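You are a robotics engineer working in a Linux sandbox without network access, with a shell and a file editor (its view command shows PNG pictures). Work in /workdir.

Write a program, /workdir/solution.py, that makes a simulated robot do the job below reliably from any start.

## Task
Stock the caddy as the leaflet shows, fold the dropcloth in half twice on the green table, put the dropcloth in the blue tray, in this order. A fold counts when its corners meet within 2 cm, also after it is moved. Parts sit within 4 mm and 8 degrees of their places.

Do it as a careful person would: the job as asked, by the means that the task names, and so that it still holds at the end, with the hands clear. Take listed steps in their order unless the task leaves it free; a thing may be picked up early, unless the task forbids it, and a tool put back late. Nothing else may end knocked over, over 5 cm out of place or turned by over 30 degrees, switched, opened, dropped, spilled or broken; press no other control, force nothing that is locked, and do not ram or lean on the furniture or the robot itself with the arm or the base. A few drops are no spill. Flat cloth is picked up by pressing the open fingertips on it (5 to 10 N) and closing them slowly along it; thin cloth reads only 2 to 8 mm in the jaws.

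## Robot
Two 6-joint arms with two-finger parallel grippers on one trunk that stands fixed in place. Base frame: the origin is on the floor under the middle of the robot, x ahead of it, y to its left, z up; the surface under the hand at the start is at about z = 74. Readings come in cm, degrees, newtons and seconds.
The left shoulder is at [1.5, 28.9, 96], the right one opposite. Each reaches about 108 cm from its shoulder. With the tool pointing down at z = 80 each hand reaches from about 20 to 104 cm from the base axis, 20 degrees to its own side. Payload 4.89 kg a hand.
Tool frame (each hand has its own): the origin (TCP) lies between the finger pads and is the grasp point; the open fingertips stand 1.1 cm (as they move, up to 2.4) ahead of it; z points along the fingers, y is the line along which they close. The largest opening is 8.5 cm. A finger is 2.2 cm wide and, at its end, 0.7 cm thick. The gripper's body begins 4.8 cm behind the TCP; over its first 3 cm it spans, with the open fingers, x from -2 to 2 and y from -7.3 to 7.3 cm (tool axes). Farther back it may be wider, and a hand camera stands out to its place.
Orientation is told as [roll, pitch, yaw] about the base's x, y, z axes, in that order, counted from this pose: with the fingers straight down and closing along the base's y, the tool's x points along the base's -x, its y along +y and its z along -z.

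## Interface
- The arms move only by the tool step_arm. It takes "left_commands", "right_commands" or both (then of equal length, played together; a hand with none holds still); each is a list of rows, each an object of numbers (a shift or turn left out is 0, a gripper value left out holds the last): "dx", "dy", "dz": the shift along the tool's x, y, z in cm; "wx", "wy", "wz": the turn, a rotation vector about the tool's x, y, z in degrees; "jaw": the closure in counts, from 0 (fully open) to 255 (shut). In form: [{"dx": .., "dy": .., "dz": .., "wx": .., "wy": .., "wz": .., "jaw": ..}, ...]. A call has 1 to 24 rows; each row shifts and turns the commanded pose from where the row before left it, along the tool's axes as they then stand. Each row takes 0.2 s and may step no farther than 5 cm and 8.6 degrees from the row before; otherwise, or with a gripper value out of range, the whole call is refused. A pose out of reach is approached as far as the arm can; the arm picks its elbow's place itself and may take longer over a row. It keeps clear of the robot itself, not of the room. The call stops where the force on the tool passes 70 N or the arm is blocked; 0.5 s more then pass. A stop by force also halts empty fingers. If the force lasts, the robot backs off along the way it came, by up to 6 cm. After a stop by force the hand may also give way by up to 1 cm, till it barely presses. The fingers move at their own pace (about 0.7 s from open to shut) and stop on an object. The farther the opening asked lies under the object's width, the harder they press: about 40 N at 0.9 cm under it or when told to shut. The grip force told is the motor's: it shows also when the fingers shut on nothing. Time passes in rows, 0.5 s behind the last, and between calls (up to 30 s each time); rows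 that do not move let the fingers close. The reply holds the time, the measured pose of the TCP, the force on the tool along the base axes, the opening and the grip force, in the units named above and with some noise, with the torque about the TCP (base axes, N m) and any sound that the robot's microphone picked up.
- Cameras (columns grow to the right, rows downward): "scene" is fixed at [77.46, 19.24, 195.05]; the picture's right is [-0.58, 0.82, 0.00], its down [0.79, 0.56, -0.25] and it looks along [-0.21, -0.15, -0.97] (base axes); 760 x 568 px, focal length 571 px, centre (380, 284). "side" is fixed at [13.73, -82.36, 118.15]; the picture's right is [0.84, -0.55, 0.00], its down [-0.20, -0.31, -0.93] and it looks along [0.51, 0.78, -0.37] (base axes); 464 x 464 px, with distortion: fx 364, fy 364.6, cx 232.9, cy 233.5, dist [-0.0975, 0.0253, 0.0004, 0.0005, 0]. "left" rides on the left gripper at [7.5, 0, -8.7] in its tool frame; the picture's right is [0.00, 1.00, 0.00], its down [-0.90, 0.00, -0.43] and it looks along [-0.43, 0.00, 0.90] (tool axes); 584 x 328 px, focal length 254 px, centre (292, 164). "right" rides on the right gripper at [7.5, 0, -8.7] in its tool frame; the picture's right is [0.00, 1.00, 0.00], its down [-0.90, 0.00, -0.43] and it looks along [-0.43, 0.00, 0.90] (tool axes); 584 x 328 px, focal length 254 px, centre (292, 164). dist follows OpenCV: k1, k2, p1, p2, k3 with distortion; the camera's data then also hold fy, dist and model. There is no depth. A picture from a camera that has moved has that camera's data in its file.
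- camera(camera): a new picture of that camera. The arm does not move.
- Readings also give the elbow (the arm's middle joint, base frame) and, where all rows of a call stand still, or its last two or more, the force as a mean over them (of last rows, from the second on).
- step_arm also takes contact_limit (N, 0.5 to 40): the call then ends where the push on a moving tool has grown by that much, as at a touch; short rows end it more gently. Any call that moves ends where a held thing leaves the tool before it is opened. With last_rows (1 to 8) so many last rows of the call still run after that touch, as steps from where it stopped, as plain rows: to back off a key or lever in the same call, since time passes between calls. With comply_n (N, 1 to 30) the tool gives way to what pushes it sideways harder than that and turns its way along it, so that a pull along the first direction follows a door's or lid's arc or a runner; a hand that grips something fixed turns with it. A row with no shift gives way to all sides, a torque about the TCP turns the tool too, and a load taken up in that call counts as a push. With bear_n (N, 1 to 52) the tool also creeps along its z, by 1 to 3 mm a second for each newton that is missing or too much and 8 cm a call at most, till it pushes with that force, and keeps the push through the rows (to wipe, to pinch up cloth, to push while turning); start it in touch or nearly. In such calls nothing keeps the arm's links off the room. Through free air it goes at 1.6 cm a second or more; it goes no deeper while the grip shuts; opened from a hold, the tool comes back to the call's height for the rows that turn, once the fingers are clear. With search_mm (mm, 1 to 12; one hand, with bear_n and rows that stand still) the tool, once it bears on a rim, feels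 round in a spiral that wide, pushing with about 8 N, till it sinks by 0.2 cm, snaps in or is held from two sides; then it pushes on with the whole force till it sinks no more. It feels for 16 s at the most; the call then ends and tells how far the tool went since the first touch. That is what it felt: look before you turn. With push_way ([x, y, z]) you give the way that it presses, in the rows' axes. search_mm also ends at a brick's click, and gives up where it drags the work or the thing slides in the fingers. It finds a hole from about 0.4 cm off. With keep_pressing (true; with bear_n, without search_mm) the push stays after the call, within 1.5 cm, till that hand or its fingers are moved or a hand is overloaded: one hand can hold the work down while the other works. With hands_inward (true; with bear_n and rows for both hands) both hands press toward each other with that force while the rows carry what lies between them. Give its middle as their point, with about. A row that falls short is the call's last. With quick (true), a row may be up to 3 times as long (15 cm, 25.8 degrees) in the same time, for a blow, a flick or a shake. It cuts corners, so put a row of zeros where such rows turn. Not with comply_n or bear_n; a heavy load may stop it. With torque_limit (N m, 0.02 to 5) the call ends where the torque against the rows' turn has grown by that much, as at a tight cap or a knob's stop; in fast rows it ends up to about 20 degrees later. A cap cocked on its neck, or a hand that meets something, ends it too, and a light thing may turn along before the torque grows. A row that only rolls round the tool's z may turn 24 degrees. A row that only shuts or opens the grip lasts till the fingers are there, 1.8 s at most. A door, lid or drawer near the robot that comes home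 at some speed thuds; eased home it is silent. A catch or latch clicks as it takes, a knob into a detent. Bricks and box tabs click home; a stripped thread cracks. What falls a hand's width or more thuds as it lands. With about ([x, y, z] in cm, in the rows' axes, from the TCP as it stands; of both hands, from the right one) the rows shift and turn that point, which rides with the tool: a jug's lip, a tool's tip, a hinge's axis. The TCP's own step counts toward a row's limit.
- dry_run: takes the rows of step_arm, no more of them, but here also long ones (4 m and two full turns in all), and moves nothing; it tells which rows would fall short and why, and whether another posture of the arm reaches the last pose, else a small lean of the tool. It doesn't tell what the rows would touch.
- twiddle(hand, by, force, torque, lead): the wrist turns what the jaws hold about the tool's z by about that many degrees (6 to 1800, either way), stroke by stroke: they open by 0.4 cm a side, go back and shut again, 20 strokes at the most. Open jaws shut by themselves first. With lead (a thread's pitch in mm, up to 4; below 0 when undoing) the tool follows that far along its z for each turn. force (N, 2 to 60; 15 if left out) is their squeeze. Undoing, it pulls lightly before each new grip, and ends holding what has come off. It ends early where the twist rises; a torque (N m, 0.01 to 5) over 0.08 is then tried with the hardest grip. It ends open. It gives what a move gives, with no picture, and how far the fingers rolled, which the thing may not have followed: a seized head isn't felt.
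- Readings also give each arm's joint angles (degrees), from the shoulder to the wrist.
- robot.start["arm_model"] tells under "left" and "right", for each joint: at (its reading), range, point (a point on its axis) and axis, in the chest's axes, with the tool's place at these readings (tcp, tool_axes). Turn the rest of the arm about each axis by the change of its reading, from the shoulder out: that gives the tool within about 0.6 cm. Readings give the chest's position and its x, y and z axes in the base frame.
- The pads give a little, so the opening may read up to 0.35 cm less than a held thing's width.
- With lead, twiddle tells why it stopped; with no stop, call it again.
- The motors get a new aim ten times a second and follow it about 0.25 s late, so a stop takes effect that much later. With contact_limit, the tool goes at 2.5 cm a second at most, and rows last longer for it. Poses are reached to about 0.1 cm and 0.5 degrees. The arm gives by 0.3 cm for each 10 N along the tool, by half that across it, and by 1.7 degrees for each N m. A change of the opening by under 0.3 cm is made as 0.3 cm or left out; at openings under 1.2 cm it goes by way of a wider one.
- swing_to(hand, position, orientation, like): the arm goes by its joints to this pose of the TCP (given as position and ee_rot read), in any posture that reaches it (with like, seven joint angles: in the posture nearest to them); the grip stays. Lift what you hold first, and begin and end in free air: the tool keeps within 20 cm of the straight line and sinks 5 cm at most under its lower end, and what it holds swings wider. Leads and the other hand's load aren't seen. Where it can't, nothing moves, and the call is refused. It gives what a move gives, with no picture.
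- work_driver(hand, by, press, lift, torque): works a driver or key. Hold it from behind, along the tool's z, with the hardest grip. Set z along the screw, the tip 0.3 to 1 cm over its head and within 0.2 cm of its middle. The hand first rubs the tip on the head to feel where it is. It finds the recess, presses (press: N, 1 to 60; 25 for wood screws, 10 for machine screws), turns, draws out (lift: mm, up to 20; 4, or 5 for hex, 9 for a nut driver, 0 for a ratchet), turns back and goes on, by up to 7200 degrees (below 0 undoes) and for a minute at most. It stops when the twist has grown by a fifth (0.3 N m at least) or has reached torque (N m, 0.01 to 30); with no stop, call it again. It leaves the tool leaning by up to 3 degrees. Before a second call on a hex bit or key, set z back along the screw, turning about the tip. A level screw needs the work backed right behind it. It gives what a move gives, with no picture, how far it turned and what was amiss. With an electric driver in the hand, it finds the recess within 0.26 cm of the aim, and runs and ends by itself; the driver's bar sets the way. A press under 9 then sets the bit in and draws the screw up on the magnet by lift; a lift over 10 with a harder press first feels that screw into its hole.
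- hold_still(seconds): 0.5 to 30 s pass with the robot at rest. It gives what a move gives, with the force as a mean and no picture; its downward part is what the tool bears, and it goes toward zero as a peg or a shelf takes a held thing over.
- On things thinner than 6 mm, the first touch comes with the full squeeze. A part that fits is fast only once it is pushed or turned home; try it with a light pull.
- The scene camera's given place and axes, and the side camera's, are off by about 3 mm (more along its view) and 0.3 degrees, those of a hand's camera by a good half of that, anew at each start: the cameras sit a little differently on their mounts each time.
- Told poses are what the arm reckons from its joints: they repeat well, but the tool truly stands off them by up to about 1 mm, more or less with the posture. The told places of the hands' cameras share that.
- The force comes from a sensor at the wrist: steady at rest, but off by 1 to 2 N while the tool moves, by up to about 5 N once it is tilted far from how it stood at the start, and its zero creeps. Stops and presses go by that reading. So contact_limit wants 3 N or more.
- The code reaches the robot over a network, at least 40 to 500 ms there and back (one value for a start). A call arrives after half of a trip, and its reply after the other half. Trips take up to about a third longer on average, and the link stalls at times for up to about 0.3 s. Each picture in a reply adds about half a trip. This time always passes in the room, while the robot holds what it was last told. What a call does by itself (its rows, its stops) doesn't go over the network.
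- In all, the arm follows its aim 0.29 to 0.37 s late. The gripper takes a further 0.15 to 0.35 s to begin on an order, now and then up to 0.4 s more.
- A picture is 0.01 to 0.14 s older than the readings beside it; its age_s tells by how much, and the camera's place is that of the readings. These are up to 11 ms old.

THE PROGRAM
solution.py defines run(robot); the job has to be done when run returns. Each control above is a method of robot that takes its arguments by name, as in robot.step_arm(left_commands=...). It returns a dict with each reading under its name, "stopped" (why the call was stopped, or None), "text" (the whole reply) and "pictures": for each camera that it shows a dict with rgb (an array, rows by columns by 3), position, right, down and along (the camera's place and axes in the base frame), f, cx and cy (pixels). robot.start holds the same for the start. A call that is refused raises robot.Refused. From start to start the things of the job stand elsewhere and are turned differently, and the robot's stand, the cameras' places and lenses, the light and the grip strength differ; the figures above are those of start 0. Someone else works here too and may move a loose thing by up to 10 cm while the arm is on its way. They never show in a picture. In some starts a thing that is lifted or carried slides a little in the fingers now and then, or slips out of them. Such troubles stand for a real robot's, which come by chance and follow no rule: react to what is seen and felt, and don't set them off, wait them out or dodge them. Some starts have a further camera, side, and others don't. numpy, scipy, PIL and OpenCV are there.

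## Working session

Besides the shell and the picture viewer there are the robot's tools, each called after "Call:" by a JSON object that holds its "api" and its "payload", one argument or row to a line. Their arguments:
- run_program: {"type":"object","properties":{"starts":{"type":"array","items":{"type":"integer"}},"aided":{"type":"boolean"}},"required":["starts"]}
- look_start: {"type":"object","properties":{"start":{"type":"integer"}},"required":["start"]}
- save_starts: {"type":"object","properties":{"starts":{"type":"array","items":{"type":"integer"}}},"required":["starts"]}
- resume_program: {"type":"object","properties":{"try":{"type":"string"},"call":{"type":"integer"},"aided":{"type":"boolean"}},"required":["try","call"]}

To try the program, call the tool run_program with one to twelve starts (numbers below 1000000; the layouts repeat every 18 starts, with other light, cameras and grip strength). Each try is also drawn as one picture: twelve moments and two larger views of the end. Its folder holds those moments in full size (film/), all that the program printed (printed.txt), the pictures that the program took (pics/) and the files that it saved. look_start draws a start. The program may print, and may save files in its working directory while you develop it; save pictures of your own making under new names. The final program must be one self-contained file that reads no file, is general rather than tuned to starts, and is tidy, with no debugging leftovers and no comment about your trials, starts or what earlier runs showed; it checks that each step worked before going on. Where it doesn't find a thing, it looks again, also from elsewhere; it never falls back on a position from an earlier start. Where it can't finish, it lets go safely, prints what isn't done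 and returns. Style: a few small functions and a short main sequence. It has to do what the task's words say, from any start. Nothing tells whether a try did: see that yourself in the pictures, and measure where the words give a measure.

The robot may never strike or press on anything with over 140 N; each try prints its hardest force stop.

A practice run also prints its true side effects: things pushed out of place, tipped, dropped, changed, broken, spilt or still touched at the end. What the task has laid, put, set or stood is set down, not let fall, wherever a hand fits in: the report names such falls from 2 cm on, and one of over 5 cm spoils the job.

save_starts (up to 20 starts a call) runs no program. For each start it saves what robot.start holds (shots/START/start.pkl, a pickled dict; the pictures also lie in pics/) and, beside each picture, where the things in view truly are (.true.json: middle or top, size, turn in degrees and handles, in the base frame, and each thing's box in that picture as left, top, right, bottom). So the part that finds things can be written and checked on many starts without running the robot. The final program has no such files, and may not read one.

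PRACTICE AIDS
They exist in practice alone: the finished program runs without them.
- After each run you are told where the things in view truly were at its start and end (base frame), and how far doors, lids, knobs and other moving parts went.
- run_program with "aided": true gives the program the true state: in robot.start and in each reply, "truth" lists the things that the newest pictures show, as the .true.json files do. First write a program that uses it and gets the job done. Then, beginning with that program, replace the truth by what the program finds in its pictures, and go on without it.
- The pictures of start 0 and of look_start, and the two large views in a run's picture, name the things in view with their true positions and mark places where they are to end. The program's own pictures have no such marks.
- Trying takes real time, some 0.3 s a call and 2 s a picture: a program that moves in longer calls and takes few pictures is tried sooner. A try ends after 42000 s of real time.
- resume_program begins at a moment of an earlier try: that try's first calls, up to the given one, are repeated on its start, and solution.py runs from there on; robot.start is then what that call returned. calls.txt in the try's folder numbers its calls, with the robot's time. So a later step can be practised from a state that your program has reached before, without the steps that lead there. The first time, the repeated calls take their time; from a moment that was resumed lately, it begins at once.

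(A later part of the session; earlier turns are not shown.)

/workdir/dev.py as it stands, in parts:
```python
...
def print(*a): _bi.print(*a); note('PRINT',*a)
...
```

```bash
cd /workdir; ls; ls runs | tail -30
```

```text
base.py
build.py
dev.py
ds.py
dv.py
err.pkl
lay.py
lay2.py
layouts.pkl
mont.py
pics
plan.py
runs
shots
solution.py
src
start0
t1.py
t10.py
t11.py
t12.py
t13.py
t14.py
t15.py
t16.py
t17.py
t18.py
t2.py
t3.py
t4.py
t5.py
t6.py
t7.py
t8.py
t9.py
v
vis.py
x1.py
x2.py
xc.py
007_start19
007_start20
007_start21
007_start22
007_start23
007_start24
007_start25
007_start26
007_start27
007_start28
007_start29
008_start0
009_start18
009_start22
009_start25
009_start34
010_start18
011_start25
012_start18
012_start19
012_start20
012_start21
012_start22
012_start23
012_start24
012_start25
012_start26
012_start27
012_start28
012_start29
```

```bash
cd /workdir; cat src/p6_cloth.py; cat x2.py; cat xc.py
```

```text
# ---------------------------------------------------------------- handling the cloth

HANDS = (LEFT, RIGHT)
SIDE = {LEFT: 1, RIGHT: -1}
CLOTH_AREA = 1400
Pinch = namedtuple("Pinch", "xy inward axes opening")
V = dict(force=8, spread_w=5.0, fold_w=4.0, diagonal=False, tilt=0, iron=False, land=0.8)


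def work_centre(bench):
    """The middle of the free table between the caddy, the leaflet's stand and the tray."""
    far_side = min(bench.tray[:, 1].min(), bench.caddy[1] + 68)
    return vec(np.clip(45, bench.corner[0] + 21.5, bench.corner[0] + 23.5), (bench.caddy[1] + 15 + far_side) / 2)


def first_in_reach(arms, plans):
    """The first of several plans, each the hands' lists of poses, that the arms can follow."""
    for plan in plans:
        if arms.reaches(plan):
            return plan
    raise Setback("no way to do it is in reach")


def look_down(arms, targets, height):
    """Pictures of the table around a target for each hand."""
    ways = {}
    for hand, xy in targets.items():
        rise(arms, hand)
        eyes = [(vec(xy - (height * np.tan(np.radians(13 - pitch)), 0), TABLE + height), tool_axes(0, pitch))
                for pitch in (15, 5, -5, -15, -25, -35)]
        ways |= first_in_reach(arms, [{hand: [Pose(eye - axes @ CAMERA_MOUNT, axes)]} for eye, axes in eyes])
    arms.go(ways, width=1.5)
    return [arms.look(hand) for hand in targets]


def look_at_cloth(arms, bench):
    """The cloth's outline, from as many views as it takes to see all of it."""
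    pictures, sheet = [], None
    for shift in ((0, 0), (-11, 0), (12, 0), (0, 14), (0, -14)):
        pictures += look_down(arms, {hand: work_centre(bench) + shift + (0, SIDE[hand] * 15) for hand in HANDS}, 50)
        sheet = see_cloth(pictures, bench)
        if sheet and sheet.whole:
            break
    if sheet is None:
        raise Setback("the cloth is not on the table")
    note("sheet", sheet.area, sheet.whole, fit_rectangle(sheet.outline)[1], [(tip.xy, tip.quality) for tip in sheet.tips])
    truth(arms)
    return sheet


def fingertips_at(xy, height, axes, opening=0.0):
    """The tool pose with the fingertips' lowest edge at this height over the table."""
    return Pose(vec(xy, TABLE + height + 1.1 * abs(axes[2, 0])) - axes[:, 2] * fingertip(opening), axes)


def closing_axes(direction, near, pitch=0):
    """Tool axes that close along a direction, with the yaw that is nearest to near."""
    return tool_axes(near + wrap(heading(direction) - 90 - near, 180), pitch)


def approach(pinch):
    low = fingertips_at(pinch.xy, 0.2, pinch.axes, pinch.opening)
    return [shifted(low, (0, 0, 11) - 3 * low.axes[:, 2]), shifted(low, -3 * low.axes[:, 2]), shifted(low, -0.8 * low.axes[:, 2])]


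def gathered(pinch):
    """Where the fingertips are once they have shut."""
    return pinch.xy + pinch.inward * pinch.opening / 2


def finger_rows(pinch, widths):
    """Rows that take the fingers through these openings while the inner fingertip stays where it is."""
    way = -np.sign(pinch.axes[:2, 1] @ pinch.inward) / 2
    return [{"dy": way * (after - before), "jaw": jaw_counts(after)} for before, after in zip(widths, widths[1:])]


def take_hold(arms, pinches):
    """Press the open fingertips on the cloth and gather it between them."""
    opening = next(iter(pinches.values())).opening
    arms.go({hand: approach(pinch)[:1] for hand, pinch in pinches.items()}, width=opening)
    arms.go({hand: approach(pinch)[1:] for hand, pinch in pinches.items()}, step=(3.5, 1.2))
    widths = [*np.linspace(opening, 1.4, int((opening - 1.4) / 0.4) + 1), 0]
    arms.send({hand: [{}] * 5 + finger_rows(pinch, widths) + [{}] * 3 for hand, pinch in pinches.items()}, bear_n=V["force"])
    for hand in pinches:
        arms.aim[hand] = shifted(arms.pose(hand), 0.3 * arms.pose(hand).axes[:, 2])
    arms.go({hand: [shifted(arms.aim[hand], vec(pinch.inward, 2))] for hand, pinch in pinches.items()}, step=1)
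    note("PINCH", [(hand[0], arms.width(hand), arms.squeeze(hand)) for hand in pinches])
    for hand in pinches: arms.look(hand)
    truth(arms)
    if min(arms.width(hand) for hand in pinches) < 0.06:
        raise Setback("the fingers did not get hold of the cloth")


def let_go_of_cloth(arms, hands, opening=4.0):
    arms.grip(hands, opening)
    arms.go({hand: [shifted(arms.aim[hand], (0, 0, 4)), shifted(arms.aim[hand], (0, 0, 14))] for hand in hands}, step=(1.5, 4))


def choose_tips(sheet):
    """The two tips, left and right, most likely to be the ends of one of the cloth's edges."""
    def promise(pair):
        distance = norm(pair[0].xy - pair[1].xy)
        return pair[0].quality + pair[1].quality + 1.5 * np.exp(-((distance - 37) / 11) ** 2) - 9 * (distance < 19)

    pairs = [(a, b) for a, b in product(sheet.tips, repeat=2) if a.xy[1] > b.xy[1]]
    return sorted(pairs, key=promise, reverse=True)


def plan_spread(arms, sheet):
    """Pinches at two tips, and the turn that brings the line between them parallel to the robot's front."""
    opening = V["spread_w"]
    for pair in choose_tips(sheet)[:4]:
        for left, right in (pair, pair[::-1]):
            swing = wrap(90 - heading(left.xy - right.xy))
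            for lean in (0, 20) if abs(swing) < 115 else ():
                pinches = {}
                for hand, tip in ((LEFT, left), (RIGHT, right)):
                    axes = closing_axes(tip.inward, -swing)
                    away = axes[:2, 0] @ unit(tip.xy - (0, SIDE[hand] * 42))
                    pinches[hand] = Pinch(tip.xy + tip.inward * (opening / 2 + 1.3), tip.inward,
                                          axes @ turn([0, lean * np.sign(away), 0]), opening)
                if arms.reaches({hand: approach(pinch) for hand, pinch in pinches.items()}):
                    note("SPREAD", left.xy, left.quality, right.xy, right.quality, swing, lean)
                    return pinches, swing
    raise Setback("no two tips of the cloth are in reach")


def held_apart(yaws, centre, distance, height, lean):
    """Poses of both hands, side by side, with their fingertips this far apart."""
    return {hand: fingertips_at(centre + (0, SIDE[hand] * distance / 2), height, turn([0, -lean, 0]) @ tool_axes(yaw))
            for hand, yaw in yaws.items()}


def in_turn(*stages):
    return {hand: [stage[hand] for stage in stages] for hand in stages[0]}


def spread(arms, bench, sheet):
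    """Lift the cloth by two tips, pull it taut and lay it down so that it trails behind the hands."""
    pinches, swing = plan_spread(arms, sheet)
    take_hold(arms, pinches)
    ends = [gathered(pinches[hand]) for hand in HANDS]
    middle, distance = np.mean(ends, axis=0), norm(ends[0] - ends[1]) - 1
    yaws = {hand: heading(pinch.axes[:, 1]) - 90 + swing for hand, pinch in pinches.items()}
    way = -np.sign((sheet.middle - middle) @ toward(-swing))
    centre = work_centre(bench)
    start = centre - (way * 17, 0)
    half_turned = {hand: Pose(vec(middle * 0.5 + centre * 0.5 + SIDE[hand] * distance / 2 * toward(90 - swing / 2), TABLE + 28),
                              tool_axes(yaws[hand] - swing / 2)) for hand in HANDS}
    lean = next(lean for lean in (0, 15, 30, 45) if lean == 45 or arms.reaches(in_turn(held_apart(yaws, start, distance, 42, lean))))
    arms.go(in_turn(half_turned, held_apart(yaws, start, distance, 42, lean)))
    arms.follow(in_turn(held_apart(yaws, start, 50, 42, lean)), step=0.3, contact_limit=3.5)
    distance = norm(arms.pose(LEFT).place - arms.pose(RIGHT).place) - 0.4
    note("TAUT", distance, arms.width(LEFT), arms.width(RIGHT))
    tr(arms, "taut")
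    if min(arms.width(hand) for hand in HANDS) < 0.06:
        raise Setback("the cloth slipped out of the fingers")
    span = np.clip(CLOTH_AREA / (distance + 7.5), 26, 40)
    first, last = centre - (way * (span / 2 + 1), 0), centre + (way * (span / 2 - 3.5), 0)
    lay = first_in_reach(arms, [in_turn(held_apart(yaws, first + (inset, 0), distance, span - 1.5, lean),
                                        held_apart(yaws, last - (way * 4, 0), distance, 3, end_lean),
                                        held_apart(yaws, last, distance, 0.8, end_lean))
                                for inset, end_lean in ((0, 0), (0, 15), (4, 0), (-4, 15), (-4, 30), (8, 0))])
    arms.go(lay, step=(3, 3, 1.5))
    for hand in HANDS: arms.look(hand)
    let_go_of_cloth(arms, HANDS)


def put_down(arms):
    """After a setback: lower whatever the hands hold to the table and let go of it."""
    holders = [hand for hand in HANDS if 0.06 <= arms.width(hand) < 1.2]
    if holders:
        arms.go({hand: [at_height(arms.aim[hand], min(TABLE + 8, arms.aim[hand].place[2]))] for hand in holders})
        let_go_of_cloth(arms, holders)


def is_flat(sheet):
    return sheet.area > 0.9 * CLOTH_AREA and fit_rectangle(sheet.outline)[1] < 1.3


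def spread_flat(arms, bench):
    for _ in range(6):
        sheet = look_at_cloth(arms, bench)
        if is_flat(sheet):
            return sheet
        try:
            spread(arms, bench, sheet)
        except Setback as setback:
            print(f"spreading the cloth: {setback}")
            put_down(arms)
    raise Unfinished("the cloth does not lie flat")


def fold_way(pinch, end, axes):
    """Poses that carry a pinched edge over to end without pulling at the half that stays."""
    start = gathered(pinch)
    length = norm(end - start)
    turned = lambda share: between(Pose(0, pinch.axes), Pose(0, axes), share).axes
    return [fingertips_at(start + (end - start) * share, height, turned(share))
            for share, height in ((0.35, 0.37 * length), (0.6, 0.37 * length), (0.97, 2.5), (1, V["land"]))]


def fold(arms, sheet, direction):
    """Fold the cloth in half by carrying one edge in about this direction onto the opposite one."""
    corners = fit_rectangle(sheet.outline)[0]
    corners = np.roll(corners, -np.argmin((corners + np.roll(corners, -1, 0)) @ direction), 0)
    moves = [(corners[0], corners[3], corners[1]), (corners[1], corners[2], corners[0])]
    moves.sort(key=lambda move: -move[0] @ (1, 1))
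    opening = V["fold_w"]
    narrow = norm(corners[0] - corners[1]) < 25
    leans = ((0, 0), (15, 15), (25, 25), (0, 25), (0, 35), (-12, 35)) if narrow else ((0, 0), (0, 15), (-15, 20), (-25, 30))
    for lean, hands in product(leans, (HANDS, HANDS[::-1])[:1 if narrow else 2]):
        pinches, ways = {}, {}
        for hand, (corner, target, neighbour), pitch in zip(hands, moves, lean):
            along, across = unit(target - corner), unit(neighbour - corner)
            depth = opening + 1.0
            if V["diagonal"] and not narrow:
                inward, outward = unit(along + across), unit(along - across)
                axes = closing_axes(inward, 0)
                pinch = Pinch(corner + inward * (opening / 2 + 1.3), inward, axes @ turn([0, -pitch * np.sign(-axes[:2, 0] @ across), 0]), opening)
                end = target - outward * (opening + 1.3)
                end_axes = spin(wrap(heading(outward) - heading(inward))) @ pinch.axes
            else:
                axes = closing_axes(along, heading(across) if narrow else 0)
                axes = axes @ turn([0, -pitch * np.sign(-axes[:2, 0] @ across), 0])
                pinch = Pinch(corner + along * (depth - opening / 2) + across * (1.7 + 0.8 * np.sign(pitch)), along, axes, opening)
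                end = target - along * depth + across * (1.7 + 0.8 * np.sign(pitch))
                end_axes = turn(vec(-along[1], along[0], 0) * V["tilt"]) @ axes
            pinches[hand], ways[hand] = pinch, fold_way(pinch, end, end_axes)
        if arms.reaches({hand: approach(pinches[hand]) + ways[hand] for hand in hands}):
            break
    else:
        raise Setback("the fold is out of reach")
    note("FOLD", corners, hands, lean)
    take_hold(arms, pinches)
    arms.go(ways, step=(2.5, 2.5, 2, 1))
    for hand in HANDS: arms.look(hand)
    truth(arms)
    let_go_of_cloth(arms, HANDS, opening)


def carry_to_tray(arms, bench, sheet):
    """Lift the folded cloth by its four corners and lay it in the tray."""
    corners = fit_rectangle(sheet.outline)[0]
    corner = corners[np.argmax(corners @ (-1, 1))]
    inward = unit(sheet.middle - corner)
    opening = V["carry_w"]
    pinch = Pinch(corner + inward * (opening / 2 + 2.2), inward, closing_axes(inward, 0), opening)
    arms.move(RIGHT, Pose(vec(bench.caddy[:2] + (5, 0), 105), tool_axes()))
    take_hold(arms, {LEFT: pinch})
    tray = np.mean(cv2.boxPoints(cv2.minAreaRect(bench.tray.astype(np.float32))), axis=0)
    end = tray + (gathered(pinch) - sheet.middle)
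    arms.move(LEFT, fingertips_at(gathered(pinch) + inward * 10, 16, pinch.axes), fingertips_at(gathered(pinch) + inward * 12, 31, pinch.axes),
              fingertips_at(end + inward * 23, 31, pinch.axes), step=3)
    tr(arms, "carried")
    arms.move(LEFT, fingertips_at(end + inward * 23, 24, pinch.axes), fingertips_at(end + inward * 2, 4, pinch.axes),
              fingertips_at(end, 1.5, pinch.axes), step=2)
    tr(arms, "in tray")
    let_go_of_cloth(arms, [LEFT])
def run(robot):
    arms=begin(robot); bench=aided_bench(arms); START=layout_of(arms); k=START%6
    V.update([dict(),dict(fold_w=5.5,spread_w=6),dict(diagonal=True,fold_w=4.5),dict(tilt=30,spread_w=4),dict(force=12,fold_w=3.2),dict(diagonal=True,fold_w=6,force=6)][k]); V['carry_w']=(5,7)[START//6%2]
    note('V',V)
    clear_parts(arms,bench); find_tray(arms,bench)
    sheet=spread_flat(arms,bench)
    for d in ((0,1),(-1,0)):
        for attempt in range(3):
            try: fold(arms,sheet,vec(*d)); break
            except Setback as e: print('fold',e); put_down(arms); sheet=look_at_cloth(arms,bench)
        sheet=look_at_cloth(arms,bench)
    carry_to_tray(arms,bench,sheet)
    look_down(arms,{LEFT:bench.tray.mean(0)},35); truth(arms,'END')
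KEYS=[[68.7, 32.1], [57.9, 36.1], [46.9, 33.7], [40.5, 24.3], [55.1, 27.3], [47.2, 24.0], [66.5, 20.8], [53.8, 24.7], [61.6, 25.0], [60.2, 24.1], [58.3, 16.8], [51.7, 30.9], [59.6, 11.7], [43.9, 8.2], [53.5, 22.3], [51.4, 10.1], [61.6, 23.8], [53.0, 20.1]]
def layout_of(arms):
    c=truth_cloth(arms); return int(norm(np.array(KEYS)-c[3][:2]).argmin())
def truth_cloth(arms):
    T=arms.robot.start.get('truth',[])+arms.robot.camera(camera='scene')['truth']
    return [t for t in T if t['name']=='dropcloth'][0]['own_corners']
def begin(robot):
    if 'left_position' not in robot.start: robot.start=robot.hold_still(seconds=0.5)
    return Arms(robot)
def truth(arms,tag=''):
    for t in getattr(arms,'truth',None) or []:
        if t['name']=='dropcloth':
            c=np.array(t['own_corners']); note('CLOTH',tag,c.tolist(),t['lies_open'],t['top_z'],'sides',norm(c-np.roll(c,-1,0)),'diag',norm(c[:2]-c[2:]),{k:v for k,v in t.items() if k not in('name','centre','corners','own_corners','lies_open','top_z','box')}); return c
def aided_bench(arms):
    T=arms.robot.start.get('truth',[])+arms.robot.camera(camera='scene')['truth']
    for t in T:
        if t['name']=='paint caddy': cx,cy=t['centre'][:2]; break
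        if t['name']=='green table': cx,cy=vec(*t['top'][:2])-(21.5,43); break
    return Bench(vec(cx,cy,0),vec(cx-13.4,cy-19.9),vec(cx+35.8,cy+3),[])
def clear_parts(arms,bench):
    arms.move(LEFT, Pose(vec(45, 45, 108), tool_axes()))
    arms.view(RIGHT,vec(bench.caddy[:2]+(15,12),TABLE+42),0,10,1.5)
    shapes={'sanding':BLOCK,'painter':TAPE,'wall':BOTTLE,'mini':SLEEVE,'sage':POT,'brick':POT,'slate':POT,'trim':POT}
    for _ in range(9):
        T=[t for t in arms.truth if t['name'].split()[0] in shapes and t['centre'][2]>74 and t['centre'][1]>bench.caddy[1]+6 and t['centre'][0]<bench.shelf[0]-1.5 and t['centre'][0]>bench.caddy[0]-10]
        if not T: break
        t=max(T,key=lambda t:t['centre'][1]); s=shapes[t['name'].split()[0]]
        p=vec(*t['centre'][:2],TABLE+s.height-s.depth+2.3)-((0,4.38,0) if s is TAPE else 0); A=tool_axes(wrap(t['yaw']+90,180) if s is BLOCK else 0)
        try:
            arms.move(RIGHT,Pose(vec(p[:2],92),A),Pose(p,A),width=s.width+2,step=(4.8,3)); arms.grip([RIGHT],s.width-0.8)
            arms.follow({RIGHT:[Pose(vec(p[:2],98),A),Pose(vec(bench.caddy[0]+12,bench.corner[1]-12,98),A)]},step=4.8); arms.grip([RIGHT],8)
        except Setback as e: note('clear',e); rise(arms,RIGHT)
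        arms.view(RIGHT,vec(bench.caddy[:2]+(15,12),TABLE+42),0,10,1.5)
def find_tray(arms,bench):
    pics=look_down(arms,{LEFT:bench.corner+(28,100)},42)
    bench.tray=see_tray(pics,bench); note('tray',cv2.minAreaRect(bench.tray.astype(np.float32)),[t for t in arms.truth if t['name']=='blue tray'][:1])
def tr(arms,tag=''):
    arms.truth=arms.robot.camera(camera='scene')['truth']; return truth(arms,tag)
```

View /workdir/v/a.png

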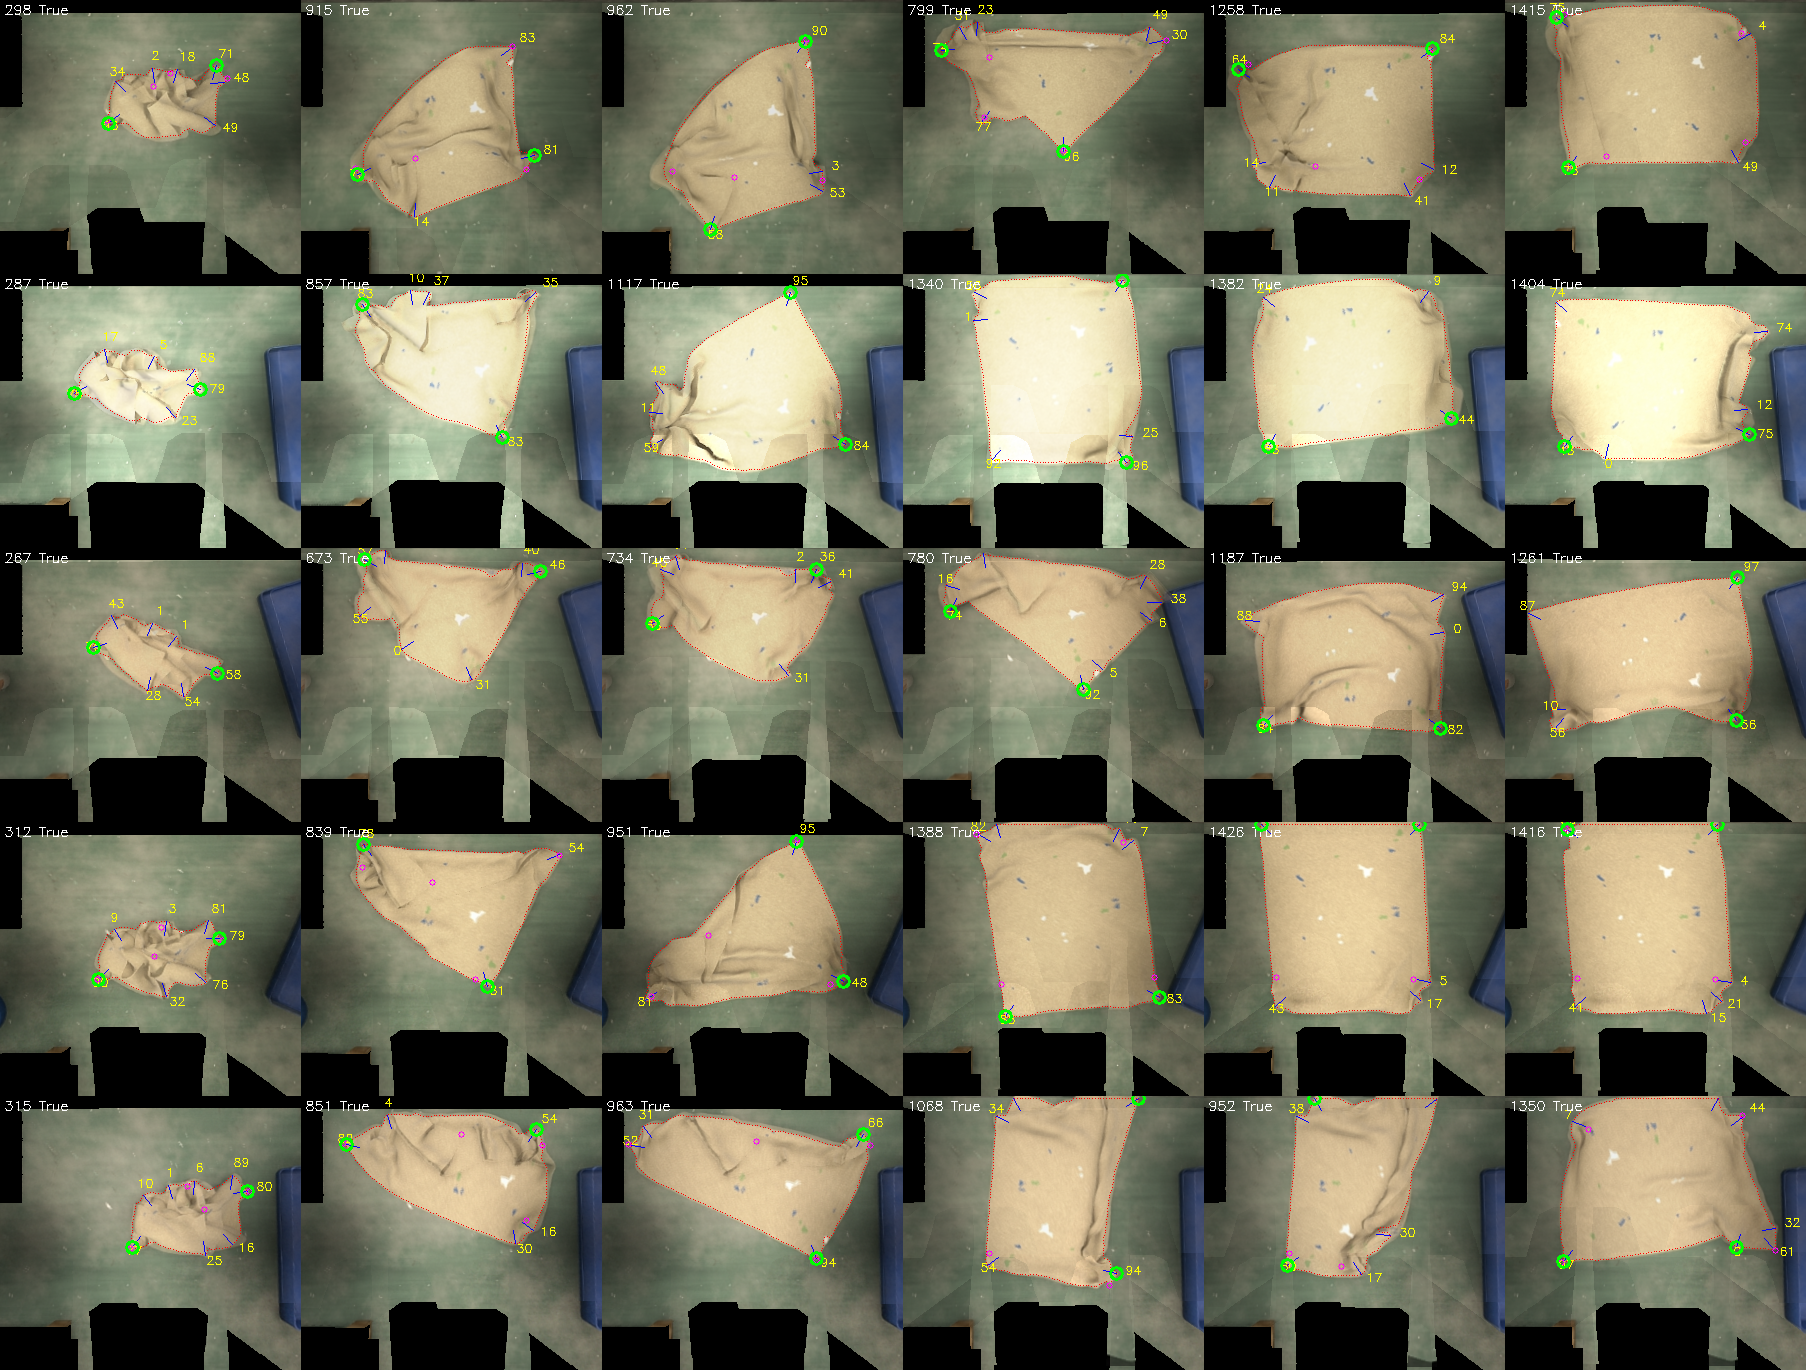

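```bash
cd /workdir; for s in 18 19 20 21 22 23 24 25 26 27 28 29; do echo == $s; grep -E "^.*(CLOTH|TAUT|sheet|PINCH)" runs/012_start$s/log.txt | python3 -c "
import sys,re
out=[]
for l in sys.stdin:
    if 'CLOTH' in l:
        m=re.search(r'(True|False) ([\d.]+) sides (\[.*?\]) diag (\[.*?\])',l)
        if m and last=='sheet': out.append('  A=%s open=%s top=%s sides=%s diag=%s'%(A,m[1],m[2],m[3],m[4]))
        last='c'
    elif 'sheet' in l:
        last='sheet'; A=re.search(r'sheet ([\d.]+)',l)[1]
    else: last='x'
print('\n'.join(out[-3:]))
"; done
```

```text
== 18

== 19

== 20

== 21

== 22

== 23

== 24

== 25

== 26

== 27

== 28

== 29
```

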